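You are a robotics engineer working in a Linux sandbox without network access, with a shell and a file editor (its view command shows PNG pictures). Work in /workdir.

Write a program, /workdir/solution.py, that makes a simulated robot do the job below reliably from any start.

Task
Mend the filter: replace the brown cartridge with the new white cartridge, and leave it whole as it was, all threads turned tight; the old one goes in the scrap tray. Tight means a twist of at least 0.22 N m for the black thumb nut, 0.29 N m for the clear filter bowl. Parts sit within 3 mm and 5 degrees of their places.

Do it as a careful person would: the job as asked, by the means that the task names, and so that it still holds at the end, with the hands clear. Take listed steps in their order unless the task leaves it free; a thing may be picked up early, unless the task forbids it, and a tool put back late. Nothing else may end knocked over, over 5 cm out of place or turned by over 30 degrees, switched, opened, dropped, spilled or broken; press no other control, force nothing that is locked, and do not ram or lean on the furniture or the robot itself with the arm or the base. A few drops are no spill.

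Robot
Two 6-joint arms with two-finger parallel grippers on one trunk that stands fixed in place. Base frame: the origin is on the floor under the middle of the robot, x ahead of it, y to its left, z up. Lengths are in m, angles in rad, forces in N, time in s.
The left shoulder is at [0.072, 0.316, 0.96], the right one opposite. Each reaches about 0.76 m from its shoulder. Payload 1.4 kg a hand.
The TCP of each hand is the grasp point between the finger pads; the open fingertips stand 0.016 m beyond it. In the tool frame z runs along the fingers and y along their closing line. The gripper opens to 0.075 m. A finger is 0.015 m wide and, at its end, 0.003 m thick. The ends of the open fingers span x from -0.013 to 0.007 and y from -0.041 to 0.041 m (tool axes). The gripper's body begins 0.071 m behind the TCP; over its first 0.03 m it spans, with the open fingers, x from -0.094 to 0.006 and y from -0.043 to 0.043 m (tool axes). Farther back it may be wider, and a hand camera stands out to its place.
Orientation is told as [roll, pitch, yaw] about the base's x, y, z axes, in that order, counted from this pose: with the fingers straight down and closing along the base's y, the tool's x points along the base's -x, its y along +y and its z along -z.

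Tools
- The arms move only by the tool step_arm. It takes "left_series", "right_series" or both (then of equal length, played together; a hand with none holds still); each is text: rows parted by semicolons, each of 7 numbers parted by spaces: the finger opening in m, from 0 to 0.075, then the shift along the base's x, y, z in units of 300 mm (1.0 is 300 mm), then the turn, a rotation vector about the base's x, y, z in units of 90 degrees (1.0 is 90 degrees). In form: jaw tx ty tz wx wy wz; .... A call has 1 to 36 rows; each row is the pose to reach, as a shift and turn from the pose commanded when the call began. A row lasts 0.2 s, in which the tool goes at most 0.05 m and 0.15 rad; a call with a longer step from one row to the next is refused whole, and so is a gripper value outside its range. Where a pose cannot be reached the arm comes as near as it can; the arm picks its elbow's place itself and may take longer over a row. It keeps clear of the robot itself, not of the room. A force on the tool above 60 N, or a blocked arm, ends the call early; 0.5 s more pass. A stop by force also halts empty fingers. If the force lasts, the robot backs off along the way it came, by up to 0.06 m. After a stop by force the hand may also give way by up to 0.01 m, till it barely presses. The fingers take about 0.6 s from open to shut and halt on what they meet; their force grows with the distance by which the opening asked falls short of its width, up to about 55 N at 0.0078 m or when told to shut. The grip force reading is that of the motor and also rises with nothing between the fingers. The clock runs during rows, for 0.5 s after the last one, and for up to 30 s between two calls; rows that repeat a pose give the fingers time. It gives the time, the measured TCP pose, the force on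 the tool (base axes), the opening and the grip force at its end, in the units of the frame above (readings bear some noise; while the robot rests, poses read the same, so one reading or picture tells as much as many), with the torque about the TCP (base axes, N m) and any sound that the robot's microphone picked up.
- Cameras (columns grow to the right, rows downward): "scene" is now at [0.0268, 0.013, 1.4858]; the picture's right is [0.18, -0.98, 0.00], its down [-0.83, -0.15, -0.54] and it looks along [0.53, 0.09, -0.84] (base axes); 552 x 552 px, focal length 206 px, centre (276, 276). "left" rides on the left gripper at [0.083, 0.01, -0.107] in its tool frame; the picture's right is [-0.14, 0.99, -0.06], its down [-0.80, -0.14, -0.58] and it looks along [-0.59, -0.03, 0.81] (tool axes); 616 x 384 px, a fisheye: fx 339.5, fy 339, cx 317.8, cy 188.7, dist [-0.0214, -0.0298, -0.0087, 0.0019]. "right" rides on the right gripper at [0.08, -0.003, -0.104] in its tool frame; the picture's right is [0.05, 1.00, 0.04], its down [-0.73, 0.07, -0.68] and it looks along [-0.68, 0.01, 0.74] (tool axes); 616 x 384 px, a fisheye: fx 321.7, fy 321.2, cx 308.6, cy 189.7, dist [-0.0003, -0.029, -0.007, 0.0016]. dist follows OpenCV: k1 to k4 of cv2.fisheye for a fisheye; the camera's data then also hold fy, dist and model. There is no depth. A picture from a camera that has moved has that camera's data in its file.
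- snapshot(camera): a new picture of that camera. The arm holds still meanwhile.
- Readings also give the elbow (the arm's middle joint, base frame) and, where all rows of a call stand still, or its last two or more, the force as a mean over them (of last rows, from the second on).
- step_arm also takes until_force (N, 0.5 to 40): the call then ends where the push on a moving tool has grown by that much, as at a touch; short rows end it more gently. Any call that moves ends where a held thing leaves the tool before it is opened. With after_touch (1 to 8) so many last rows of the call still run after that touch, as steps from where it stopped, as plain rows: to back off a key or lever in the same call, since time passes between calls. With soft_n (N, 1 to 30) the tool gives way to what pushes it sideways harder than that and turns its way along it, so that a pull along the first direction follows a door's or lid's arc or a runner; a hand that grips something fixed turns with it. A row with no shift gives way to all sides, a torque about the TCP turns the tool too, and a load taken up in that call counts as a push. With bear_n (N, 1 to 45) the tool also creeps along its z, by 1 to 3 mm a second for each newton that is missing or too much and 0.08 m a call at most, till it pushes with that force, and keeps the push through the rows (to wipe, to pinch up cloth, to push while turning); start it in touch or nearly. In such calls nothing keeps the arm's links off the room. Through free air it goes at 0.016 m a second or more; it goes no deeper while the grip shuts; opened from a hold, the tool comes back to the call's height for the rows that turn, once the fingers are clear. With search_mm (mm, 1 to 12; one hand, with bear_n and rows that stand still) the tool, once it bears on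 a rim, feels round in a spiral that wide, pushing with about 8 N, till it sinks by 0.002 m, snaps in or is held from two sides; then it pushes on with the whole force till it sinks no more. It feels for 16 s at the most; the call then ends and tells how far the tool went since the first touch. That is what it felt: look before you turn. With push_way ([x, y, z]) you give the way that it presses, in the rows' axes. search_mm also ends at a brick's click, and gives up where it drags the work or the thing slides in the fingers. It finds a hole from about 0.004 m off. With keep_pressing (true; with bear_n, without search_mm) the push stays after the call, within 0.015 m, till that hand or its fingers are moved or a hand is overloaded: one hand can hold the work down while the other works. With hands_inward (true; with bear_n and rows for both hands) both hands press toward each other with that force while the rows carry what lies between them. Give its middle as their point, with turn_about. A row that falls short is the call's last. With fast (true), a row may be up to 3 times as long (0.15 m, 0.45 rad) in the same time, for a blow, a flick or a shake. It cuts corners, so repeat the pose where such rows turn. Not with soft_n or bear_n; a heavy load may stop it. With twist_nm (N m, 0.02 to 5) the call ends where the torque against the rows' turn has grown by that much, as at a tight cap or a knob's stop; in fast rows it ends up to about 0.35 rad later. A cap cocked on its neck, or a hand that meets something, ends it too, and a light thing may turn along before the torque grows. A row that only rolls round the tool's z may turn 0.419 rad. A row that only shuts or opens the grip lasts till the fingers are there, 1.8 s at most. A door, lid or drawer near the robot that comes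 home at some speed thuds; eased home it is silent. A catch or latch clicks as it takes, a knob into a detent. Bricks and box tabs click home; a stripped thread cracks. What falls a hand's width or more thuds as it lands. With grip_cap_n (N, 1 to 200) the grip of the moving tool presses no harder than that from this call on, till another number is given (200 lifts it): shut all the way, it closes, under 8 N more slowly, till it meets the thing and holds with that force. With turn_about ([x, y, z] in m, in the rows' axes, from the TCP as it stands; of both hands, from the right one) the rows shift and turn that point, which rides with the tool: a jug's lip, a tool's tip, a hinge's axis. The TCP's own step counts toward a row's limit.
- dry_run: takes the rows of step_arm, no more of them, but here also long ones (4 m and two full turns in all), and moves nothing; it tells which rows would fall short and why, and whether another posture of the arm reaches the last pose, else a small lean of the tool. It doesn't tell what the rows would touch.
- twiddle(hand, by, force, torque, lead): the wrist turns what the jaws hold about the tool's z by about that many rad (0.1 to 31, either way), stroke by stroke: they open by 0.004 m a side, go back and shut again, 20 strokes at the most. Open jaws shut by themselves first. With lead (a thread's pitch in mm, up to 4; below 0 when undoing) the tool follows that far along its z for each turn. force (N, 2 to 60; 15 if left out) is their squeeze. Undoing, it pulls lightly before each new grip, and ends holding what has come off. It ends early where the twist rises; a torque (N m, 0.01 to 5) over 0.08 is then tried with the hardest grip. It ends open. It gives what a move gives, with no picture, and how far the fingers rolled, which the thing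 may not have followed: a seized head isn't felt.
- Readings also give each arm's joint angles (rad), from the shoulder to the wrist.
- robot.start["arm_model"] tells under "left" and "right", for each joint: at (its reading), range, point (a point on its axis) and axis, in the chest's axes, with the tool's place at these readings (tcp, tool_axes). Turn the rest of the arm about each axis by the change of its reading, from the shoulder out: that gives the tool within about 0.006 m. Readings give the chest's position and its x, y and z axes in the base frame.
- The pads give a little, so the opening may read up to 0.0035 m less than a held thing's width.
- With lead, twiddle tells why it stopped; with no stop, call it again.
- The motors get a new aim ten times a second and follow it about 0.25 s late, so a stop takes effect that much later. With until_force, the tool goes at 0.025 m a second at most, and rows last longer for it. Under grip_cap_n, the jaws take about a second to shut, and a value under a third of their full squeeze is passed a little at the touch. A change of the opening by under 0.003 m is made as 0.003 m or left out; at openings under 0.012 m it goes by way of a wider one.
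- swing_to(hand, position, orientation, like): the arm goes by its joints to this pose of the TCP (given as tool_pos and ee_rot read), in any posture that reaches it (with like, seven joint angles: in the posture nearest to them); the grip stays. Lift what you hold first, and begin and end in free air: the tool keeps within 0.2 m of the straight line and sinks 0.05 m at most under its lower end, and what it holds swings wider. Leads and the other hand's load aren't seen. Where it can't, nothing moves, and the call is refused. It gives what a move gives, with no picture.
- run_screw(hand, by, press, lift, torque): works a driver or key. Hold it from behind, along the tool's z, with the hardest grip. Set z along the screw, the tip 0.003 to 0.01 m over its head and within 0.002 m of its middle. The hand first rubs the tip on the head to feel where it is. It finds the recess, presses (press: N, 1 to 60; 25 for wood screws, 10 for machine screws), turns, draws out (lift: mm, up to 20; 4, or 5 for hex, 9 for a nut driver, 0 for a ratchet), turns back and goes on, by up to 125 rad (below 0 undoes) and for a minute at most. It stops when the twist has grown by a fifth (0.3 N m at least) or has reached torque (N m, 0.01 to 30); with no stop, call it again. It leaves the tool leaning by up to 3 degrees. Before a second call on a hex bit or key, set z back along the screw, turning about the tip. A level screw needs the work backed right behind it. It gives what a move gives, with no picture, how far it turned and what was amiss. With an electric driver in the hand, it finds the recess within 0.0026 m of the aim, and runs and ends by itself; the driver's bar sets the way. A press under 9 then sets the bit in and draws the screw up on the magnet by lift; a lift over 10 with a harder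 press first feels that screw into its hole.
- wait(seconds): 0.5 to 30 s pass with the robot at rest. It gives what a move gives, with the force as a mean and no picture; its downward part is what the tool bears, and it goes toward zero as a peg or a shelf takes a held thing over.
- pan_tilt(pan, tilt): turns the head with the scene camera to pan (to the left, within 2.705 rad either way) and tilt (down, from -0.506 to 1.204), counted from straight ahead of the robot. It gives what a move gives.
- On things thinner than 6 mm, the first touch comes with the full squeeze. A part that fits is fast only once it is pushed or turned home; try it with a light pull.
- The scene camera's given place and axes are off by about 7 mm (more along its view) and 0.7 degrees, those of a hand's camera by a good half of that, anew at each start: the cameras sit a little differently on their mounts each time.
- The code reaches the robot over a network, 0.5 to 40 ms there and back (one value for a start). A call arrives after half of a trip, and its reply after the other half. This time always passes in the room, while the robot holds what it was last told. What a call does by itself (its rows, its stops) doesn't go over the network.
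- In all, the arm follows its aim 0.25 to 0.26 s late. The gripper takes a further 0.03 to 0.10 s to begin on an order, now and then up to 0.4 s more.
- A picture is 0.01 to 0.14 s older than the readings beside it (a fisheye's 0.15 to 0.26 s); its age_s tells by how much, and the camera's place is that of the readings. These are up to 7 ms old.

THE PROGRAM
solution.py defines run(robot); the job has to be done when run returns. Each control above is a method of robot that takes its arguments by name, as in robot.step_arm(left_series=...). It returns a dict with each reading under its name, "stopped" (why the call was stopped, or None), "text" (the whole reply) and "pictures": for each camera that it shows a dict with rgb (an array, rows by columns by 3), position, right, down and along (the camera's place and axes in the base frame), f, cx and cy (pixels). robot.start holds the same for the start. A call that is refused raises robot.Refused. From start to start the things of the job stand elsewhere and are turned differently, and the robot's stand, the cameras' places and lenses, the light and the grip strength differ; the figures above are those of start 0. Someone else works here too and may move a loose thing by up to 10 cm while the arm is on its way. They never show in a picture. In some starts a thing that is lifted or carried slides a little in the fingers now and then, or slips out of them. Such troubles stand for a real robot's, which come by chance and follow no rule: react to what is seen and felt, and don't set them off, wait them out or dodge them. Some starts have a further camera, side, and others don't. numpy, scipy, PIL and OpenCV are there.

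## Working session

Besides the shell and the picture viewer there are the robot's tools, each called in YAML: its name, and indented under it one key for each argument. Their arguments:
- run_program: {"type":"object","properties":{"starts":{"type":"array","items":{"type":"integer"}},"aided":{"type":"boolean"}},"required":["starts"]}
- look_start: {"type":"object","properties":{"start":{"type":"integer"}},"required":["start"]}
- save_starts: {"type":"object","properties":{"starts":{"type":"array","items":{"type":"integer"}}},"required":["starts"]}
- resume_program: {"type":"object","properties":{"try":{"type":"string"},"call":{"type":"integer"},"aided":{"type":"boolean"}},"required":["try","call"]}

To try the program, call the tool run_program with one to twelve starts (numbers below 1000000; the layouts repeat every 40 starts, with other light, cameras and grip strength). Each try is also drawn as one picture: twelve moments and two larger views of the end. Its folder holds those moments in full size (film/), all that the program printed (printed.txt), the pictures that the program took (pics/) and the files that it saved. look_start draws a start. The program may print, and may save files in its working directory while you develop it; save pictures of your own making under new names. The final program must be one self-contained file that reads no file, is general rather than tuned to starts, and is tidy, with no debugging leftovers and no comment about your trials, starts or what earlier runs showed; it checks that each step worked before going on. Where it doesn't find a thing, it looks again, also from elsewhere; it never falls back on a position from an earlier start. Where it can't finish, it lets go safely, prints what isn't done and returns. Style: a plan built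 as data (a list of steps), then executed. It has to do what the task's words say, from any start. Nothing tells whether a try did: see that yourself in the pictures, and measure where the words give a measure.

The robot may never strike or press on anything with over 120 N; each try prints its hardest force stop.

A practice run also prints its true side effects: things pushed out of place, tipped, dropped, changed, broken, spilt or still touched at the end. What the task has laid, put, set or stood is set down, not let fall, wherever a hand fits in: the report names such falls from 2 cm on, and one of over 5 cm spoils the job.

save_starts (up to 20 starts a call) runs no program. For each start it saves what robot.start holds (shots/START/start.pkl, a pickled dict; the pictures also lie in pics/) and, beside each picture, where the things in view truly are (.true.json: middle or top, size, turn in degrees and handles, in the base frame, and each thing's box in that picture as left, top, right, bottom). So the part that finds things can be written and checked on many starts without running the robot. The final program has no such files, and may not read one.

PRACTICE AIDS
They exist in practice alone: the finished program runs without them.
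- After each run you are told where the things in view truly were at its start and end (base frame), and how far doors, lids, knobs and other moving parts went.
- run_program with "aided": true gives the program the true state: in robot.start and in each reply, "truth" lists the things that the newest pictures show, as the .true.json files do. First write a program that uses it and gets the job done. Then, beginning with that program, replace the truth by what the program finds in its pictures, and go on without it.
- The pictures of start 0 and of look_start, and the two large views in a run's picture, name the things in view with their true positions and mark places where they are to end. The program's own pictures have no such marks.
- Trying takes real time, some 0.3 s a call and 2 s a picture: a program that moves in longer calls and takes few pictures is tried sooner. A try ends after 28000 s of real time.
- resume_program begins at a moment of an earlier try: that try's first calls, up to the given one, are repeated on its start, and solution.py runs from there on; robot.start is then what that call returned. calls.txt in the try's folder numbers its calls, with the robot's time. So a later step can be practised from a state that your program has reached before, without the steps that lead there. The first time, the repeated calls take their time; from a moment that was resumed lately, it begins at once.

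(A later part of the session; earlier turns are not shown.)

run_program:
  starts: [0,23,1]
  aided: true

```text
start 0: the program ran to its end; ended at 206 s after 92 calls; force stops 0; side effects: filter head is still touched; picture: runs/023_start0/film.png
truly, at the start (base frame, m): brass filter head middle [0.416, 0.303, 0.798], turned -51.0 degrees; white cartridge middle [0.545, -0.204, 0.779], turned 4.0 degrees; black thumb nut middle [0.416, 0.303, 0.853], turned 0.0 degrees; clear filter bowl middle [0.416, 0.303, 0.824], turned -51.0 degrees; brown cartridge middle [0.416, 0.303, 0.815], turned -51.0 degrees; scrap tray top [0.473, 0.138, 0.744], turned 73.0 degrees; scrap tray middle [0.473, 0.138, 0.752], turned 73.0 degrees; hall door middle [-0.225, 0.616, 1.005], turned to 0.0 degrees (shut 0.0, open 100.0)
truly, at the end (base frame, m): brass filter head middle [0.408, 0.289, 0.798], turned -4.0 degrees; white cartridge middle [0.545, -0.204, 0.779], turned 4.0 degrees; black thumb nut middle [0.409, 0.289, 0.854], turned 47.0 degrees; clear filter bowl middle [0.394, 0.416, 0.79], turned -175.0 degrees; brown cartridge middle [0.409, 0.29, 0.815], turned -3.0 degrees; scrap tray top [0.473, 0.138, 0.744], turned 73.0 degrees; scrap tray middle [0.473, 0.138, 0.752], turned 73.0 degrees; filter leaflet middle [0.682, 0.356, 0.87], turned -70.0 degrees
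truly, parts that move: hall door turns from 0 (shut) to 100 (open) degrees: 0 at the start, 0 to 0 on the way, 0 at the end

start 23: the program ran to its end; ended at 98 s after 58 calls; force stops 0; side effects: filter head is still touched; picture: runs/023_start23/film.png
truly, at the start (base frame, m): brass filter head middle [0.396, 0.27, 0.803], turned -88.0 degrees; white cartridge middle [0.357, -0.354, 0.784], turned -68.0 degrees; black thumb nut middle [0.396, 0.27, 0.857], turned -125.0 degrees; clear filter bowl middle [0.396, 0.27, 0.829], turned -43.0 degrees; brown cartridge middle [0.396, 0.27, 0.82], turned -88.0 degrees; scrap tray top [0.366, -0.041, 0.751], turned 64.0 degrees; scrap tray middle [0.366, -0.041, 0.76], turned 64.0 degrees; filter parts tray middle [0.459, -0.312, 0.753], turned -80.0 degrees; filter leaflet middle [0.663, 0.11, 0.871], turned -124.0 degrees
truly, at the end (base frame, m): brass filter head middle [0.386, 0.227, 0.803], turned -60.0 degrees; white cartridge middle [0.357, -0.354, 0.784], turned -68.0 degrees; black thumb nut middle [0.386, 0.227, 0.857], turned -97.0 degrees; clear filter bowl middle [0.386, 0.227, 0.829], turned -15.0 degrees; brown cartridge middle [0.386, 0.227, 0.82], turned -60.0 degrees; scrap tray top [0.366, -0.041, 0.751], turned 64.0 degrees; scrap tray middle [0.366, -0.041, 0.76], turned 64.0 degrees; filter leaflet middle [0.663, 0.11, 0.871], turned -124.0 degrees

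start 1: the program ran to its end; ended at 54 s after 28 calls; force stops 0; side effects: filter bowl is still touched; picture: runs/023_start1/film.png
truly, at the start (base frame, m): brass filter head middle [0.449, 0.446, 0.791], turned -134.0 degrees; white cartridge middle [0.578, -0.141, 0.772], turned -168.0 degrees; black thumb nut middle [0.449, 0.446, 0.843], turned -134.0 degrees; clear filter bowl middle [0.449, 0.446, 0.818], turned 126.0 degrees; brown cartridge middle [0.449, 0.446, 0.808], turned -134.0 degrees; scrap tray top [0.524, 0.19, 0.739], turned -71.0 degrees; scrap tray middle [0.524, 0.19, 0.747], turned -71.0 degrees
truly, at the end (base frame, m): brass filter head middle [0.457, 0.069, 0.804], turned -72.0 degrees; white cartridge middle [0.578, -0.141, 0.772], turned -168.0 degrees; black thumb nut middle [0.455, 0.07, 0.856], turned -72.0 degrees; clear filter bowl middle [0.456, 0.069, 0.831], turned -172.0 degrees; brown cartridge middle [0.456, 0.069, 0.82], turned -72.0 degrees; scrap tray top [0.524, 0.19, 0.739], turned -71.0 degrees; scrap tray middle [0.524, 0.19, 0.747], turned -71.0 degrees; filter parts tray middle [0.705, -0.079, 0.742], turned -103.0 degrees; filter leaflet middle [0.756, 0.386, 0.865], turned -90.0 degrees
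```

```bash
cd /workdir && for s in 0 23 1; do echo == $s; cut -c1-200 runs/023_start$s/out.txt | tail -n 40; done
```

```text
== 0
#44 t83   look r head 0.62/483  [0.6 0.6 0.5] old[-0.1 0.0] nut[104.0] bowl[34.3] || head [0.404, 0.29, 0.798] y-5 t0 | nut [0.404, 0.29, 0.853] y46 t0 | bowl [0.404, 0.29, 0.824] y-5 t0
#46 t88   look r head 0.57/216  [ 0.4 -2.4 -0.7] old[-0.1 0.0] nut[104.0] bowl[34.3] || head [0.404, 0.29, 0.798] y-5 t0 | nut [0.404, 0.29, 0.853] y46 t0 | bowl [0.404, 0.29, 0.824] y-5 t0
#48 t91   look r head 0.50/379 0.51/378  [ 0.6 -1.3 -1.2] old[-0.1 0.0] nut[104.0] bowl[34.2] || head [0.404, 0.29, 0.798] y-5 t0 | nut [0.404, 0.29, 0.853] y46 t0 | bowl [0.404, 0.29, 0.824] y-5 t0
#53 t97   look r head 0.43/507 0.40/506  [-0.2 -4.0 -1.5] old[-0.1 0.0] nut[104.0] bowl[34.3] || head [0.405, 0.293, 0.798] y-4 t0 | nut [0.405, 0.293, 0.853] y47 t0 | bowl [0.405, 0.293, 0.824] y-4 t
#53 t97 STEP 3 unscrew the bowl real 121 cpu 20 size 1.023 table 0.7369
#55 t103   look l head 0.55/539  [-11.7 0.5 -0.4] old[-0.1 0.0] nut[104.0] bowl[34.3] || head [0.405, 0.293, 0.798] y-4 t0 | nut [0.405, 0.293, 0.853] y47 t0 | bowl [0.405, 0.293, 0.824] y-4 t0
#57 t105   look l head 0.56/525  [-0.1 0.1 -0.1] old[-0.1 0.0] nut[104.0] bowl[34.3] || head [0.405, 0.293, 0.798] y-4 t0 | nut [0.405, 0.293, 0.853] y47 t0 | bowl [0.405, 0.293, 0.824] y-4 t0
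#59 t107   look l head 0.56/632  [-0.3 -0.2 0.4] old[-0.1 0.0] nut[104.0] bowl[34.3] || head [0.405, 0.293, 0.798] y-3 t0 | nut [0.405, 0.293, 0.853] y48 t0 | bowl [0.405, 0.293, 0.824] y-3 t0
#60 t114   stroke bowl 0.39>1.77 jaw 0.0 gap 55.7 rise 2.4 lag6 21 Tz -0.11 gf 54.8 off [0.9 0.7] R [ -0.1 0.5 0.9 -10.4 -6.6 16.3] [25.2]
#61 t114   look l head 0.52/571  [-1.5 -0.9 -0.4] old[-0.1 0.0] nut[104.0] bowl[35.0] || head [0.405, 0.295, 0.798] y-2 t0 | nut [0.405, 0.295, 0.853] y49 t0 | bowl [0.405, 0.295, 0.825] y75 t0
#62 t118   stroke bowl 0.39>1.77 jaw 51.1 gap 55.7 rise 2.4 lag6 24 Tz -0.12 gf 33.1 off [ 0.6 -0.4] R [-0.3 -0.4 -0.8 -1.7 0.7 1.7] [25.2]
#63 t123   stroke bowl 0.39>1.77 jaw 51.1 gap 55.2 rise 2.4 lag6 22 Tz -0.10 gf 27.5 off [ 0.9 -1.4] R [-0.0 -0.1 -0.0 -0.5 0.2 -0.1] [25.2]
#64 t128   stroke bowl 0.39>1.77 jaw 51.1 gap 55.7 rise 2.0 lag6 28 Tz -0.15 gf 32.1 off [ 0.7 -1.4] R [ 0.2 -0.2 0.1 1.7 0.8 -4.2] [25.2]
#65 t132   stroke bowl 0.39>1.77 jaw 51.1 gap 56.0 rise 2.8 lag6 19 Tz -0.14 gf 32.6 off [ 0.8 -1.4] R [ 0.1 0.4 0.4 2.2 0.6 -1.0] [25.2]
#66 t132   look l head 0.51/576  [ 1.3 -0.3 0.1] old[-0.1 0.0] nut[104.0] bowl[37.1] || head [0.406, 0.293, 0.798] y-3 t0 | nut [0.406, 0.293, 0.854] y48 t0 | bowl [0.406, 0.293, 0.827] y14 t0
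#67 t137   stroke bowl 0.39>1.77 jaw 51.1 gap 55.2 rise 2.4 lag6 26 Tz -0.15 gf 26.9 off [ 0.9 -1.1] R [ 0.1 -0.1 0.1 -0.6 -0.5 -0.5] [25.2]
#68 t142   stroke bowl 0.39>1.77 jaw 51.1 gap 55.7 rise 2.5 lag6 20 Tz -0.11 gf 32.4 off [ 0.4 -1.7] R [ 0.1 -0.1 -0.0 -0.4 -0.5 -0.2] [25.2]
#69 t147   stroke bowl 0.39>1.77 jaw 51.1 gap 55.7 rise 2.1 lag6 24 Tz -0.09 gf 32.6 off [ 0.1 -1.4] R [ 0.0 -0.1 0.1 0.6 0.9 -2.4] [25.2]
#70 t151   stroke bowl 0.39>1.77 jaw 51.1 gap 55.2 rise 2.1 lag6 25 Tz -0.13 gf 27.6 off [ 0.8 -1.5] R [-0.1 -0.3 -0.2 -0.8 0.1 -0.2] [25.2]
#71 t151   look l head 0.47/593 0.47/592  [ 1.7 -0.5 0.1] old[-0.1 0.0] nut[104.0] bowl[39.5] || head [0.406, 0.291, 0.798] y-3 t0 | nut [0.407, 0.291, 0.853] y48 t0 | bowl [0.407, 0.291, 0.83] y-45 t
#72 t157   stroke bowl 0.39>1.77 jaw 51.1 gap 55.7 rise 1.9 lag6 22 Tz -0.14 gf 32.5 off [ 0.9 -1.1] R [ 0.0 0.2 0.3 1.8 1.5 -2.6] [25.2]
#73 t162   stroke bowl 0.39>1.77 jaw 51.1 gap 55.7 rise 2.4 lag6 26 Tz -0.14 gf 32.4 off [ 1.7 -1.4] R [-0.2 -1.1 -1.2 -2.9 0.1 -1.0] [25.2]
#74 t166   stroke bowl 0.39>1.77 jaw 51.1 gap 55.2 rise 1.8 lag6 21 Tz -0.11 gf 25.8 off [ 1.5 -1.6] R [ 0.2 -0.2 0.1 -0.4 -0.7 -1.5] [25.2]
#75 t171   stroke bowl 0.39>1.77 jaw 51.1 gap 56.0 rise 2.4 lag6 18 Tz -0.14 gf 32.4 off [ 1.1 -2.1] R [-0.0 0.3 0.2 0.7 0.2 0.9] [25.2]
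#76 t171   look l head 0.48/606 0.48/606  [ 1.6 -0.8 0.1] old[-0.1 0.0] nut[104.0] bowl[42.6] || head [0.408, 0.29, 0.798] y-4 t0 | nut [0.408, 0.29, 0.853] y47 t0 | bowl [0.408, 0.29, 0.832] y-101 t0
#77 t176   stroke bowl 0.39>1.77 jaw 51.1 gap 55.7 rise 2.1 lag6 25 Tz -0.13 gf 27.2 off [ 0.4 -1.0] R [ 0.1 0.5 0.6 0.9 -0.0 0.5] [25.2]
#78 t181   stroke bowl 0.39>1.77 jaw 51.1 gap 55.4 rise 2.3 lag6 25 Tz -0.10 gf 26.3 off [ 0.4 -1.8] R [ 0.1 -0.5 -0.4 -1.3 -0.3 -0.5] [25.2]
#79 t186   stroke bowl 0.39>1.77 jaw 51.1 gap 56.0 rise 2.4 lag6 14 Tz -0.12 gf 32.3 off [ 1.0 -1.4] R [ 0.3 0.1 0.3 0.6 -0.3 -0.5] [25.2]
#80 t191   stroke bowl 0.39>1.77 jaw 51.1 gap 55.7 rise 8.5 lag6 10 Tz -0.05 gf 26.8 off [ 3.5 -1.7] R [ 0.0 0.2 0.3 1.5 0.4 -0.5] [25.2]
#81 t192   comes_off bowl -> True
#82 t192   look l bowl 0.56/165  [-0.9 0.2 0.8] hand [ 3.3 0.7 -80.6 10.0 12.1] head [ 1.9 -1.8 58.4 -15.1 -2.7] || bowl [0.409, 0.289, 0.847] y-161 t0
#82 t192 STEP 4 set the bowl aside real 350 cpu 25 size 1.023 table 0.7351
#82 t192   choose_parking bowl -> [0.404  0.412  0.7351]
#84 t195   look l bowl 0.67/225  [-0.7 -0.1 2.0] hand [ 3.5 0.7 -82.5 12.0 22.3] head [ 0.0 -1.5 129.1 -25.9 5.9] || bowl [0.408, 0.289, 0.92] y-161 t1
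#84 t195   choose_yaw bowl -> 1.5146
#86 t199   look l bowl 0.67/237  [-0.2 -0.1 0.4] hand [ 3.7 0.6 -82.9 12.4 23.4] head [-14.6 127.6 16.5 -5.6 8.0] || bowl [0.391, 0.415, 0.807] y-175 t1
#88 t202   lower bowl -> 0.0002
#92 t206   look l bowl 0.64/201  [-0.5 -1.3 1.4] || bowl [0.394, 0.416, 0.79] y-175 t0
#92 t206 DONE head [0.408, 0.289, 0.798] y-4 t0 | nut [0.409, 0.289, 0.854] y47 t0 | bowl [0.394, 0.416, 0.79] y-175 t0 | old [0.409, 0.29, 0.815] y-3 t0 | new [0.545, -0.204, 0.779] y4 t0
real time 381.3208634853363 cpu 25.86520687
== 23
#0 t0 STEP 0 look over the table real 0 cpu 0 size 1.000 table 0.7400
#4 t6 STEP 1 stand the filter where both hands reach it real 5 cpu 1 size 1.000 table 0.7400
#6 t9   search l head 0.57/314 0.59/379 [ 0.3915  0.2706  0.      0.     -0.     -1.5523] || head [0.396, 0.27, 0.803] y-88 t0
#8 t13   look l head 0.61/431  [ 1.9 4.7 -3.5] old[-0.1 -0.1] nut[103.7] bowl[33.8] || head [0.396, 0.27, 0.803] y-88 t0 | nut [0.396, 0.27, 0.857] y-125 t0 | bowl [0.396, 0.27, 0.829] y-43 t0
#10 t18   look l head 0.55/422  [-1.1 3.2 0.4] old[-0.1 -0.1] nut[103.7] bowl[33.9] || head [0.396, 0.27, 0.803] y-88 t0 | nut [0.396, 0.27, 0.857] y-125 t0 | bowl [0.396, 0.27, 0.829] y-43 t0
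#12 t21   look l head 0.63/415  [-1.1 0.5 -1.9] old[-0.1 -0.1] nut[103.9] bowl[33.9] || head [0.396, 0.27, 0.803] y-88 t0 | nut [0.396, 0.27, 0.857] y-125 t0 | bowl [0.396, 0.27, 0.829] y-43 t0
#12 t21   choose_station -> [ 0.38    0.232   0.7432  0.      0.     -1.0208]
#12 t21   choose_grip head -> [-0.3735  0.    ]
#14 t26   look l head 0.58/508  [ 1.2 -0.9 -0.1] old[-0.1 -0.1] nut[103.8] bowl[34.0] || head [0.396, 0.27, 0.803] y-88 t0 | nut [0.396, 0.27, 0.857] y-125 t0 | bowl [0.396, 0.27, 0.829] y-43 t0
#16 t28   look l head 0.55/613  [1.2 0.3 0.4] old[-0.1 -0.1] nut[103.8] bowl[34.0] || head [0.396, 0.27, 0.803] y-88 t0 | nut [0.396, 0.27, 0.857] y-125 t0 | bowl [0.396, 0.27, 0.829] y-43 t0
#24 t39   look l head 0.55/602  [-0.2 -0.9 0.0] old[-0.1 -0.1] nut[103.8] bowl[34.1] hand [ 2.9 -0.5 -103.1 -3.2 -0.6] head [ 0.0 0.0 0.0 -4.7 8.0] || head [0.396, 0.267, 0.812] y-88 t1 | nut [0.397, 
#24 t39   choose_yaw head -> None
#26 t42   look l head 0.55/602  [-0.0 -0.0 0.0] old[-0.1 -0.1] nut[103.8] bowl[34.1] hand [ 3.0 -0.5 -103.1 -3.2 -1.1] head [ 0.0 0.0 0.0 6.8 15.1] || head [0.381, 0.228, 0.81] y-59 t1 | nut [0.381, 0
#29 t47   lower head -> 0.0008
#33 t51   look l head 0.59/484  [-0.4 -0.1 -0.2] old[-0.1 -0.1] nut[103.8] bowl[34.2] || head [0.386, 0.227, 0.803] y-60 t0 | nut [0.386, 0.227, 0.857] y-97 t0 | bowl [0.386, 0.227, 0.829] y-16 t0
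#35 t53   search l head 0.54/304 0.56/371 [ 0.3834  0.2323 -0.     -0.      0.     -1.0364] || head [0.386, 0.227, 0.803] y-60 t0
#37 t57   look l head 0.62/411  [ 0.0 -0.2 0.0] old[-0.1 -0.1] nut[103.8] bowl[34.2] || head [0.386, 0.227, 0.803] y-60 t0 | nut [0.386, 0.227, 0.857] y-97 t0 | bowl [0.386, 0.227, 0.829] y-16 t0
#39 t62   look l head 0.57/402  [ 0.2 0.8 -0.1] old[-0.1 -0.1] nut[103.8] bowl[34.2] || head [0.386, 0.227, 0.803] y-60 t0 | nut [0.386, 0.227, 0.857] y-97 t0 | bowl [0.386, 0.227, 0.829] y-16 t0
#41 t65   look l head 0.62/423  [ 0.9 1.2 -0.7] old[-0.1 -0.1] nut[103.9] bowl[34.2] || head [0.386, 0.227, 0.803] y-60 t0 | nut [0.386, 0.227, 0.857] y-97 t0 | bowl [0.386, 0.227, 0.829] y-16 t0
#41 t65 STEP 2 hold the filter's head real 88 cpu 9 size 0.989 table 0.7455
#44 t74   search r head 0.60/332 0.57/412 [ 0.3798  0.2247 -0.     -0.      0.     -1.0166] || head [0.386, 0.227, 0.803] y-60 t0
#46 t77   look r head 0.61/440  [-0.8 1.4 1.2] old[-0.1 -0.1] nut[103.9] bowl[34.1] || head [0.386, 0.227, 0.803] y-60 t0 | nut [0.386, 0.227, 0.857] y-97 t0 | bowl [0.386, 0.227, 0.829] y-16 t0
#48 t81   look r head 0.62/451  [-0.1 0.2 -1.2] old[-0.1 -0.1] nut[103.9] bowl[34.1] || head [0.386, 0.227, 0.803] y-60 t0 | nut [0.386, 0.227, 0.857] y-97 t0 | bowl [0.386, 0.227, 0.829] y-16 t0
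#50 t84   look r head 0.57/457  [-1.1 -1.0 -0.8] old[-0.1 -0.1] nut[103.9] bowl[34.1] || head [0.386, 0.227, 0.803] y-60 t0 | nut [0.386, 0.227, 0.857] y-97 t0 | bowl [0.386, 0.227, 0.829] y-16 t0
#52 t90   look r head 0.59/406  [ 2.6 -1.4 0.4] old[-0.1 -0.1] nut[103.9] bowl[34.1] || head [0.386, 0.227, 0.803] y-60 t0 | nut [0.386, 0.227, 0.857] y-97 t0 | bowl [0.386, 0.227, 0.829] y-16 t0
#54 t92   look r head 0.56/550  [ 1.1 -2.2 0.4] old[-0.0 -0.1] nut[104.0] bowl[34.1] || head [0.386, 0.227, 0.803] y-60 t0 | nut [0.386, 0.227, 0.857] y-97 t0 | bowl [0.386, 0.227, 0.829] y-16 t0
Traceback (most recent call last):
  File "solution.py", line 1841, in run
    try: main(Log(robot))
         ~~~~^^^^^^^^^^^^
  File "solution.py", line 1923, in main
    else: step.action(rig,*step.arguments)
          ~~~~~~~~~~~^^^^^^^^^^^^^^^^^^^^^
  File "solution.py", line 1726, in hold_head
    raise Trouble("the port is not between the fingers")
<run_path>.Trouble: the port is not between the fingers
real time 118.9985032081604 cpu 12.338915222
== 1
#0 t0 STEP 0 look over the table real 0 cpu 0 size 1.000 table 0.7400
#4 t6 STEP 1 stand the filter where both hands reach it real 5 cpu 1 size 1.000 table 0.7400
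#6 t10   search l head 0.55/319 0.57/380 [ 0.436   0.4524  0.      0.     -0.      0.8455] || head [0.449, 0.446, 0.791] y-134 t0
#8 t14   look l head 0.56/415  [ 0.5 -1.3 0.8] old[-0.2 0.0] nut[102.5] bowl[35.2] || head [0.449, 0.446, 0.791] y-134 t0 | nut [0.449, 0.446, 0.843] y-134 t0 | bowl [0.449, 0.446, 0.818] y126 t0
#10 t19   look l head 0.57/424  [-0.8 0.7 -0.2] old[-0.2 0.0] nut[102.6] bowl[35.2] || head [0.449, 0.446, 0.791] y-134 t0 | nut [0.449, 0.446, 0.843] y-134 t0 | bowl [0.449, 0.446, 0.818] y126 t0
#12 t22   look l head 0.58/421  [-2.3 -1.0 -2.1] old[-0.1 0.1] nut[102.8] bowl[35.2] || head [0.449, 0.446, 0.791] y-134 t0 | nut [0.449, 0.446, 0.843] y-134 t0 | bowl [0.449, 0.446, 0.818] y126 t0
#12 t22   choose_station -> [ 0.428   0.076   0.7333  0.      0.     -1.2538]
#12 t22   choose_grip head -> [-0.82  0.  ]
#14 t28   look l head 0.56/521  [ 2.1 -1.8 -1.4] old[-0.1 0.0] nut[102.8] bowl[35.3] || head [0.449, 0.446, 0.791] y-134 t0 | nut [0.449, 0.446, 0.843] y-134 t0 | bowl [0.449, 0.446, 0.818] y126 t0
#16 t30   look l head 0.51/638  [0.3 0.2 0.5] old[-0.1 -0.0] nut[102.9] bowl[35.3] || head [0.449, 0.446, 0.791] y-134 t0 | nut [0.449, 0.446, 0.843] y-134 t0 | bowl [0.449, 0.446, 0.818] y126 t0
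#19 t34   look l head 0.52/630  [ 0.1 0.1 -0.0] old[-0.1 -0.0] nut[102.9] bowl[35.3] hand [ 2.9 0.2 -103.2 0.6 -1.5] head [ 0.0 0.0 0.0 2.3 -6.2] || head [0.451, 0.447, 0.803] y-134 t0 | nut [0.451, 0
#19 t34   choose_yaw head -> None
#21 t43   look l head 0.56/625  [-0.1 -0.0 0.1] old[-0.1 -0.1] nut[102.9] bowl[35.4] hand [ 2.9 0.2 -103.3 0.6 0.2] head [ 0.0 0.0 0.0 -23.3 -6.0] || head [0.45, 0.071, 0.814] y-73 t1 | nut [0.449, 0.
#28 t54   lower head -> 0.0132
Traceback (most recent call last):
  File "solution.py", line 1841, in run
    try: main(Log(robot))
         ~~~~^^^^^^^^^^^^
  File "solution.py", line 1923, in main
    else: step.action(rig,*step.arguments)
          ~~~~~~~~~~~^^^^^^^^^^^^^^^^^^^^^
  File "solution.py", line 1702, in bring_filter
    shift_part(rig, rig.left, "head", rig.station)
    ~~~~~~~~~~^^^^^^^^^^^^^^^^^^^^^^^^^^^^^^^^^^^^
  File "solution.py", line 1506, in shift_part
    set_down(rig, arm, name, goal, bring_over(rig, arm, name, goal, 0.018))
    ~~~~~~~~^^^^^^^^^^^^^^^^^^^^^^^^^^^^^^^^^^^^^^^^^^^^^^^^^^^^^^^^^^^^^^^
  File "solution.py", line 1495, in set_down
    raise Trouble(f"something lies where the {TITLES[name]} is to stand")
<run_path>.Trouble: something lies where the filter is to stand
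real time 81.46064496040344 cpu 6.957790375
```

```bash
cd /workdir && ls && wc -l src/*.py
```

```text
an1.py
an2.py
ba.py
ba2.py
blob.py
build.py
dev.py
devlib.py
e1.py
e2.py
e3.py
e4.py
e5.py
fing.py
fing2.py
geo.py
lib0.py
mont.py
pics
res.py
runs
scenes.py
shots
solution.py
src
start0
sub.py
summ.py
t1.py
t2.py
t3.py
t4.py
t5.py
t6.py
top.py
trace.py
truths.py
v
x1.py
  201 src/a_base.py
  150 src/b_model.py
  161 src/c_belief.py
  141 src/d_sight.py
  156 src/e_arm.py
  150 src/f_bench.py
  138 src/g_room.py
  175 src/h_plan.py
  128 src/i_look.py
  124 src/j_carry.py
  147 src/k_screw.py
  146 src/l_steps.py
    4 src/z_run.py
 1821 total
```

```bash
cd /workdir && cat src/a_base.py src/b_model.py src/c_belief.py
```

```text
from collections import namedtuple
from copy import deepcopy
from functools import lru_cache

import cv2
import numpy as np
from scipy.spatial.transform import Rotation

UP = np.array([0.0, 0.0, 1.0])
EYE = np.eye(3)
FINGERS_DOWN = np.diag([-1.0, 1.0, -1.0])
JOINTS = [0, 1, 3, 4, 5, 6]  # the readings list one joint that does not move
OPEN = 0.075
PLATE = np.array([0.152, 0.405, 0.9])  # the front left corner of the plate that bears the arms


class Trouble(Exception):
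    """A step did not have the effect that it should have."""


# --------------------------------------------------------------------------
# Geometry
# --------------------------------------------------------------------------

def turn(vector):
    """The rotation matrix of a rotation vector."""
    return cv2.Rodrigues(np.asarray(vector, float))[0]


def turn_vector(matrix):
    return Rotation.from_matrix(matrix).as_rotvec()


def frame(rotation=EYE, position=(0.0, 0.0, 0.0)):
    pose = np.eye(4)
    pose[:3, :3], pose[:3, 3] = rotation, position
    return pose


def nudge(six):
    """The pose of a shift and a rotation vector."""
    return frame(turn(six[3:]), six[:3])


def inverse(pose):
    return frame(pose[:3, :3].T, -pose[:3, :3].T @ pose[:3, 3])


def apply(pose, points):
    return np.asarray(points) @ pose[:3, :3].T + pose[:3, 3]


def offset(start, end):
    """The shift and the rotation vector from one pose to another, in the base's axes."""
    return np.r_[end[:3, 3] - start[:3, 3], turn_vector(end[:3, :3] @ start[:3, :3].T)]


def between(start, end, share):
    way = offset(start, end) * share
    return frame(turn(way[3:]) @ start[:3, :3], start[:3, 3] + way[:3])


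def shifted(pose, shift):
    return frame(pose[:3, :3], pose[:3, 3] + shift)


def spun(pose, centre, angle):
    """The pose turned about the upright line through centre."""
    rotation = turn(UP * angle)
    return frame(rotation, centre - rotation @ centre) @ pose


def pointing(yaw, pitch=0.0):
    """Tool axes with the fingers down, then tipped outward by pitch, then yawed."""
    return turn(UP * yaw) @ turn([0, -pitch, 0]) @ FINGERS_DOWN


def heading(vector):
    return np.arctan2(vector[1], vector[0])


def yaw_of(tool):
    return heading(np.cross(tool[:3, 1], UP))


def level(angle):
    """The level direction with this heading."""
    return np.array([np.cos(angle), np.sin(angle), 0.0])


def wrapped(angle, period=2 * np.pi):
    return (angle + period / 2) % period - period / 2


def norm(vectors):
    return np.linalg.norm(vectors, axis=-1)


def unit(vectors):
    return vectors / (norm(vectors)[..., None] + 1e-12)


class Chain:
    """The kinematics of one arm."""

    def __init__(self, start, side):
        model, chest = start["arm_model"][side], np.array(start["chest position"])
        self.at = np.array(model["at"])[JOINTS]
        self.low, self.high = np.array(model["range"])[JOINTS].T
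        self.points = np.array(model["point"])[JOINTS] + chest
        self.axes = unit(np.array(model["axis"])[JOINTS])
        self.tool = frame(turn(turn_vector(np.array(model["tool_axes"]).T)), model["tcp"] + chest)
        self.base = self.points[0]

    def links(self, joints):
        """The tool pose, and a point on and the direction of each joint's axis."""
        rotation, shift = EYE, np.zeros(3)
        points, axes = np.empty((6, 3)), np.empty((6, 3))
        for i in range(6):
            points[i], axes[i] = rotation @ self.points[i] + shift, rotation @ self.axes[i]
            rotation = rotation @ turn(self.axes[i] * (joints[i] - self.at[i]))
            shift = points[i] - rotation @ self.points[i]
        return frame(rotation, shift) @ self.tool, points, axes

    def forward(self, joints):
        return self.links(joints)[0]

    def jacobian(self, joints):
        pose, points, axes = self.links(joints)
        return np.vstack([np.cross(axes, pose[:3, 3] - points).T, axes.T])

    def solve(self, pose, joints=None):
        """The joints that give a tool pose, or None where it is out of reach."""
        if joints is None:
            joints = np.array([heading(pose[:3, 3] - self.base) * self.axes[0, 2], 0.7, 1.6, 0.7, 1.57, 0.0])
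        scale = np.repeat([1.0, 0.3], 3)
        for _ in range(25):
            now = self.forward(joints)
            error = scale * offset(now, pose)
            if norm(error) < 1e-5:
                return joints
            slope = scale[:, None] * self.jacobian(joints)
            step = np.linalg.solve(slope.T @ slope + 1e-5 * np.eye(6), slope.T @ error)
            joints = np.clip(joints + step * min(1, 0.5 / np.abs(step).max()), self.low, self.high)
        return None

    def weight_torques(self, joints):
        """Roughly what the arm's own weight puts on each joint."""
        pose, points, axes = self.links(joints)
        lever = np.cross(axes, UP)
        masses = [(1.0, points[2], 2), (1.2, points[3], 3), (0.9, apply(pose, [-0.044, 0, -0.12]), 5)]
        return sum(9.8 * mass * ((at - points) * lever).sum(1) * (np.arange(6) < borne_by)
                   for mass, at, borne_by in masses)


class Picture:
    """A camera's picture with its lens model."""

    def __init__(self, data):
        self.rgb = np.asarray(data["rgb"], np.float32)
        axes = np.array([data["right"], data["down"], data["along"]]).T
        self.pose = frame(turn(turn_vector(axes)), data["position"])
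        self.focal = np.array([data["f"], data.get("fy", data["f"])])
        self.centre = np.array([data["cx"], data["cy"]]) - 0.5
        self.dist = data["dist"] if data.get("model") == "fisheye" else None
        self.covered = np.zeros(self.rgb.shape[:2], np.uint8)  # where the robot is in the way
        self.tone = cv2.GaussianBlur(np.log(self.rgb + 25), (0, 0), 0.7)

    def _stretch(self, angle):
        return 1 + sum(k * angle ** (2 * i + 2) for i, k in enumerate(self.dist))

    def pixels(self, points):
        """Where points, given in the camera's axes, show."""
        if self.dist is None:
            return self.centre + self.focal * points[..., :2] / np.maximum(points[..., 2:], 1e-3)
        off_axis = norm(points[..., :2]) + 1e-12
        angle = np.minimum(np.arctan2(off_axis, points[..., 2]), 1.4)
        return self.centre + self.focal * points[..., :2] * (angle * self._stretch(angle) / off_axis)[..., None]

    def rays(self, pixels):
        """The lines of sight through pixels, in the camera's axes."""
        flat = (np.asarray(pixels, float) - self.centre) / self.focal
        radius = norm(flat) + 1e-12
        angle = np.arctan(radius)
        if self.dist is not None:
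            for _ in range(8):
                angle = np.minimum(radius / self._stretch(angle), 1.4)
        return np.concatenate([flat * (np.sin(angle) / radius)[..., None], np.cos(angle)[..., None]], -1)

    def shows(self, pixels, margin=4):
        size = np.array(self.rgb.shape[1::-1])
        inside = np.all((pixels >= margin) & (pixels <= size - 1 - margin), axis=-1)
        return inside & (self.dist is None or norm((pixels - self.centre) / self.focal) < 0.95)


def sample(image, pixels):
    """The image's values at a two-dimensional array of pixel positions."""
    pixels = np.asarray(pixels, np.float32)
    return cv2.remap(image, pixels[..., 0], pixels[..., 1], cv2.INTER_LINEAR, borderMode=cv2.BORDER_REPLICATE)


# --------------------------------------------------------------------------
# Shapes of the parts (in m at nominal size, z from each part's foot)
# --------------------------------------------------------------------------

NOTHING, BRASS, BLUE, BLACK, BROWN, WHITE, GLASS = range(7)
ALONG_PORTS = frame(np.array([[0.0, 0, 1], [1, 0, 0], [0, 1, 0]]), [0, 0, 0.0165])

# A round or six-sided prism along the z of its own frame.
Solid = namedtuple("Solid", "colour radius low high bore sides frame", defaults=(0.0, 0, np.eye(4)))


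def cartridge(colour):
    return [Solid(BLUE, 0.0192, 0.0, 0.004, 0.006), Solid(colour, 0.0188, 0.004, 0.0538),
            Solid(BLUE, 0.0192, 0.0538, 0.0578, 0.006)]


SHAPES = {
    "head": [Solid(BRASS, 0.0356, 0.0, 0.032), Solid(BLACK, 0.0265, 0.032, 0.0333), Solid(BRASS, 0.023, 0.0333, 0.0443),
             Solid(WHITE, 0.004, 0.0443, 0.101), Solid(BRASS, 0.003, 0.101, 0.1137)],
    "ports": [Solid(BRASS, 0.017, 0.033, 0.049, 0, 6, ALONG_PORTS),
              Solid(BRASS, 0.017, -0.049, -0.033, 0, 6, ALONG_PORTS),
              Solid(BRASS, 0.0117, 0.049, 0.065, 0, 0, ALONG_PORTS),
              Solid(BRASS, 0.0117, -0.065, -0.049, 0, 0, ALONG_PORTS)],
    "old": cartridge(BROWN),
    "new": cartridge(WHITE),
    "nut": [Solid(BLACK, 0.009, 0.0, 0.004), Solid(BLACK, 0.0133, 0.004, 0.0145, 0.0035)],
    "bowl": [Solid(BLUE, 0.0284, 0.0, 0.015, 0.025), Solid(GLASS, 0.0274, 0.015, 0.093)],
}
TITLES = {"head": "filter", "old": "brown cartridge", "new": "white cartridge", "nut": "thumb nut", "bowl": "bowl"}

# The outline of a finger as its hand's camera sees it (tool axes, y from the pad).
FINGER_BACK = np.array([[0.0055, 0.0029, 0.0165], [0.0058, 0.0075, -0.0109],
                        [0.0063, 0.0230, -0.0489], [0.0064, 0.0244, -0.0565]])
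FINGER_PAD = np.array([[0.0055, 0.0, 0.0165], [-0.0055, 0.0, 0.0165],
                       [-0.0263, 0.0005, -0.0075], [-0.0491, 0.0023, -0.0325]])
FINGER_ROOT = np.array([[x, y, z] for x in (0.007, -0.1) for y in (0.0, 0.024) for z in (-0.05, -0.068)])
RAIL = np.array([[x, y, z] for x in (0.009, -0.1) for y in (-0.045, 0.0, 0.045) for z in (-0.056, -0.09)])

Edges = namedtuple("Edges", "owner points tangents")


def line_samples(start, end, spacing):
    count = max(1, int(round(norm(end - start) / spacing)))
    steps = (np.arange(count)[:, None] + 0.5) / count
    return start + steps * (end - start), np.tile(unit(end - start), (count, 1))


def solid_edges(solid, eye, spacing):
    """Points and tangents on a solid's rims and on its outline as seen from eye."""
    pieces = []
    if solid.sides:
        angles = np.arange(solid.sides + 1) * 2 * np.pi / solid.sides
    else:
        eye = apply(inverse(solid.frame), eye)
        reach = norm(eye[:2])
        angles = heading(eye) + np.arccos(min(1.0, solid.radius / reach)) * np.array([-1, 1])
    corners = solid.radius * np.c_[np.cos(angles), np.sin(angles), 0 * angles]
    for corner in corners[:solid.sides or 2]:
        pieces.append(line_samples(corner + UP * solid.low, corner + UP * solid.high, spacing))
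    for height in () if solid.colour == GLASS else (solid.low, solid.high):
        if solid.sides:
            pieces += [line_samples(a + UP * height, b + UP * height, spacing) for a, b in zip(corners, corners[1:])]
            continue
        for radius in filter(None, (solid.radius, solid.bore)):
            around = np.linspace(0, 2 * np.pi, max(8, int(2 * np.pi * radius / spacing)), endpoint=False)
            ring = np.c_[np.cos(around), np.sin(around), 0 * around]
            pieces.append((ring * radius + UP * height, np.cross(UP, ring)))
    points, tangents = map(np.vstack, zip(*pieces))
    return apply(solid.frame, points), tangents @ solid.frame[:3, :3].T


def solid_hits(solid, eye, rays):
    """How far along each ray from eye the solid is met, inf where it is not."""
    eye, rays = apply(inverse(solid.frame), eye), rays @ solid.frame[:3, :3] + 1e-12
    nearest = np.full(len(rays), np.inf)
    angles = (np.arange(solid.sides) + 0.5) * 2 * np.pi / max(solid.sides, 1)
    normals = np.c_[np.cos(angles), np.sin(angles)]
    apothem = solid.radius * np.cos(np.pi / solid.sides) if solid.sides else solid.radius

    def width(at):
        return (at[:, :2] @ normals.T).max(1) if solid.sides else norm(at[:, :2])

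    depths = [(height - eye[2]) / rays[:, 2] for height in (solid.low, solid.high)]
    depths += [(apothem - eye[:2] @ normal) / (rays[:, :2] @ normal) for normal in normals]
    if not solid.sides:
        a, b = (rays[:, :2] ** 2).sum(1), rays[:, :2] @ eye[:2]
        for radius, side in ((solid.radius, -1), (solid.bore, 1)):
            square = b * b - a * (eye[:2] @ eye[:2] - radius ** 2)
            depths.append(np.where(square > 0, (side * np.sqrt(np.abs(square)) - b) / a, -1))
    for depth in depths:
        at = eye + rays * depth[:, None]
        across = width(at)
        on = ((depth > 0) & (across <= apothem + 1e-7) & (across >= solid.bore - 1e-7)
              & (at[:, 2] >= solid.low - 1e-7) & (at[:, 2] <= solid.high + 1e-7))
        nearest = np.where(on, np.minimum(nearest, depth), nearest)
    return nearest


def cast(placed, rays):
    """The depth and colour of what each ray meets; placed maps parts into the camera's axes."""
    depth, colour = np.full(len(rays), np.inf), np.full(len(rays), NOTHING)
    for name, pose in placed.items():
        back = np.linalg.inv(pose)
        for solid in SHAPES[name]:
            if solid.colour != GLASS:
                hit = solid_hits(solid, back[:3, 3], rays @ back[:3, :3].T)
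                colour[hit < depth] = solid.colour
                depth = np.minimum(depth, hit)
    return depth, colour


def part_edges(names, placed, focal):
    """Those edges of some parts that no part hides, about three pixels apart."""
    found = []
    for owner, name in enumerate(names):
        pose = placed[name]
        eye = np.linalg.inv(pose)[:3, 3]
        for solid in SHAPES[name]:
            points, tangents = solid_edges(solid, eye, 3 * norm(eye) / focal)
            found.append((np.full(len(points), owner), points, tangents, apply(pose, points)))
    owner, points, tangents, seen = map(np.concatenate, zip(*found))
    visible = cast(placed, unit(seen))[0] > norm(seen) - 0.0012
    return Edges(owner[visible], points[visible], tangents[visible])


def finger_points(points, side, gap):
    return (points + [0, gap / 2, 0]) * [1, side, 1]


def finger_edges(gap):
    lines = [finger_points(outline, side, gap) for side in (1, -1)
             for outline in (FINGER_BACK, FINGER_PAD[1:], np.array([FINGER_BACK[0], FINGER_PAD[0]]))]
    pieces = [line_samples(a, b, 0.0015) for line in lines for a, b in zip(line, line[1:])]
    points, tangents = map(np.vstack, zip(*pieces))
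    return Edges(np.zeros(len(points), int), points, tangents)


def hand_mask(picture, tool, gap, grow):
    """The pixels that a gripper covers; tool is its pose in the camera's axes."""
    mask = np.zeros(picture.rgb.shape[:2], np.uint8)
    tip = np.vstack([FINGER_BACK[:2], FINGER_PAD[:3], FINGER_BACK[1] * [1, 0, 1]])
    wedge = np.vstack([FINGER_BACK[1:], FINGER_PAD[2:], FINGER_BACK[1:] * [1, 0, 1]])
    blocks = [finger_points(block, side, gap) for side in (1, -1) for block in (tip, wedge, FINGER_ROOT)]
    for block in blocks + [RAIL]:
        seen = apply(tool, (block[:, None] + block[None]).reshape(-1, 3) / 2)
        if seen[:, 2].min() > 0:
            cv2.fillConvexPoly(mask, cv2.convexHull(picture.pixels(seen).round().astype(np.int32)), 1)
    return cv2.dilate(mask, cv2.getStructuringElement(cv2.MORPH_ELLIPSE, (2 * grow + 1, 2 * grow + 1))) > 0


# --------------------------------------------------------------------------
# What is known of the arms and the parts: one Kalman filter over all of it
# --------------------------------------------------------------------------

# How a real arm may differ from its readings: a first guess and its spread.
ARM_ERRORS = {
    "zero": (0.0, [0.015, 0.02, 0.025, 0.04, 0.03, 0.04]),
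    "sag": (0.0, [1e-6, 0.002, 0.003, 0.02, 0.02, 1e-6]),
    "backlash": ([0.002, 0.0, 0.0, 0.002, 0.002, 0.004], 0.002),
    "wrist": (0.0, [0.002] * 3 + [0.015] * 3),
    "mount": (0.0, [0.0025, 0.0025, 0.0055, 0.004, 0.004, 0.004]),
    "play": (0.0, [0.0015, 0.0015, 0.002, 0.003, 0.002, 0.003]),
}

Posture = namedtuple("Posture", "joints sense gap")  # sense: the way that each joint last moved


def seat(six):
    """A part's pose from its shift, its lean about x and y, and its yaw."""
    return frame(turn([six[3], six[4], 0]) @ turn(UP * six[5]), six[:3])


def unseat(pose):
    axis = np.cross(UP, pose[:3, 2])
    lean = unit(axis) * np.arctan2(norm(axis), pose[2, 2])
    return np.r_[pose[:3, 3], lean[:2], heading(turn(-lean) @ pose[:3, 0])]


class Belief:
    """Each part hangs on a parent: the table, another part or a hand."""

    def __init__(self, chains):
        self.chains = chains
        self.postures, self.mounts, self.slots = {}, {}, {}
        self.parents = {name: "table" for name in SHAPES if name != "ports"}
        sizes = {"table": 1, "size": 1, **{name: 6 for name in self.parents},
                 **{(side, error): 6 for side in chains for error in ARM_ERRORS}}
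        for (key, size), end in zip(sizes.items(), np.cumsum(list(sizes.values()))):
            self.slots[key] = np.arange(end - size, end)
        self.mean, self.cov = np.zeros(end), np.zeros((end, end))
        self.reset("table", 0.74, 0.01)
        self.reset("size", 1.0, 0.03)
        for side in chains:
            for error, (mean, spread) in ARM_ERRORS.items():
                self.reset((side, error), mean, spread)

    def get(self, key, state=None):
        return (self.mean if state is None else state)[self.slots[key]]

    @property
    def table(self):
        return self.get("table")[0]

    @property
    def size(self):
        return self.get("size")[0]

    def reset(self, key, mean, spread, which=slice(None)):
        slot = self.slots[key][which]
        self.mean[slot] = mean
        self.cov[slot, :] = self.cov[:, slot] = 0
        self.cov[slot, slot] = np.square(spread)

    def loosen(self, key, spread):
        self.cov[self.slots[key], self.slots[key]] += np.square(spread)

    def put(self, name, parent, mean, spread):
        self.parents[name] = parent
        self.reset(name, mean, spread)

    def adopt(self, fit):
        self.mean, self.cov = fit.mean.copy(), fit.cov.copy()

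    def moved(self, side, posture):
        """Take new readings; the play that was seen at the last ones fades with the way."""
        if side in self.postures:
            way = np.abs(posture.joints - self.postures[side].joints)
            kept = np.exp(-0.01 - way / 0.6 - way.max() / 2)
            slot = self.slots[side, "play"]
            self.mean[slot] *= kept
            self.cov[slot, :] *= kept[:, None]
            self.cov[:, slot] *= kept
            self.loosen((side, "play"), ARM_ERRORS["play"][1] * np.sqrt(1 - kept ** 2))
        self.postures[side] = posture

    def tool(self, side, state=None, joints=None, sense=None):
        """Where a tool truly is at its readings, or would be at others."""
        chain = self.chains[side]
        joints = self.postures[side].joints if joints is None else joints
        sense = self.postures[side].sense if sense is None else sense
        zero, sag, backlash, wrist, _, play = (self.get((side, error), state) for error in ARM_ERRORS)
        true = joints + zero + sag * chain.weight_torques(joints) - backlash * sense + play
        return chain.forward(true) @ nudge(wrist)

    def camera(self, side, state=None):
        return self.tool(side, state) @ self.mount(side, state)

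    def mount(self, side, state=None):
        return self.mounts[side] @ nudge(self.get((side, "mount"), state))

    def pose(self, name, state=None):
        """The pose of a part, or of the frame that a parent gives to its parts."""
        if name == "table":
            return frame(EYE, UP * self.get("table", state))
        if name in self.chains:
            return self.tool(name, state) @ frame(FINGERS_DOWN)
        name = "head" if name == "ports" else name
        parent, six = self.parents[name], self.get(name, state)
        if parent in self.parents:
            six[:3] *= self.get("size", state)
        return self.pose(parent, state) @ seat(six)

    def point(self, name, height=0.0):
        """The point on a part's axis at a nominal height over its foot."""
        return apply(self.pose(name), UP * height * self.size)

    def borne_by(self, parent):
        """All the parts that hang on a parent, also by way of others."""
        children = [name for name in SHAPES if self.parents.get(name, "head") == parent]
        return [name for child in children for name in (child, *self.borne_by(child))]

    def lineage(self, name):
        """The slots on which a pose depends."""
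        if name in self.chains:
            return {(name, error) for error in ARM_ERRORS}
        name = "head" if name == "ports" else name
        return {"table"} if name == "table" else {name, "size"} | self.lineage(self.parents[name])

    def slope(self, function, keys, state):
        """A function's value and its derivative by the state."""
        value = function(state)
        slope = np.zeros(value.shape + state.shape)
        for index in np.concatenate([self.slots[key] for key in keys]):
            near = state.copy()
            near[index] += 1e-6
            slope[..., index] = (function(near) - value) / 1e-6
        return value, slope

    def hang(self, name, parent):
        """Give a part a new parent, leaving it where it is."""
        def relative(state):
            return unseat(inverse(self.pose(parent, state)) @ self.pose(name, state))

        value, slope = self.slope(relative, self.lineage(name) | self.lineage(parent), self.mean)
        change = np.eye(len(self.mean))
        change[self.slots[name]] = slope
        self.mean[self.slots[name]], self.parents[name] = value, parent
        self.cov = change @ self.cov @ change.T

    def posterior(self, state, slopes, errors, weights):
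        """Mean and covariance, given measurements that were linearised at state."""
        weighted = slopes.T * weights
        cov = np.linalg.solve(np.eye(len(state)) + self.cov @ weighted @ slopes, self.cov)
        return self.mean + cov @ weighted @ (errors + slopes @ (state - self.mean)), (cov + cov.T) / 2

    def measure(self, function, keys, measured, spread):
        value, slope = self.slope(function, keys, self.mean)
        weights = np.ones(len(value)) / np.square(spread)
        self.mean, self.cov = self.posterior(self.mean, slope, measured - value, weights)
```

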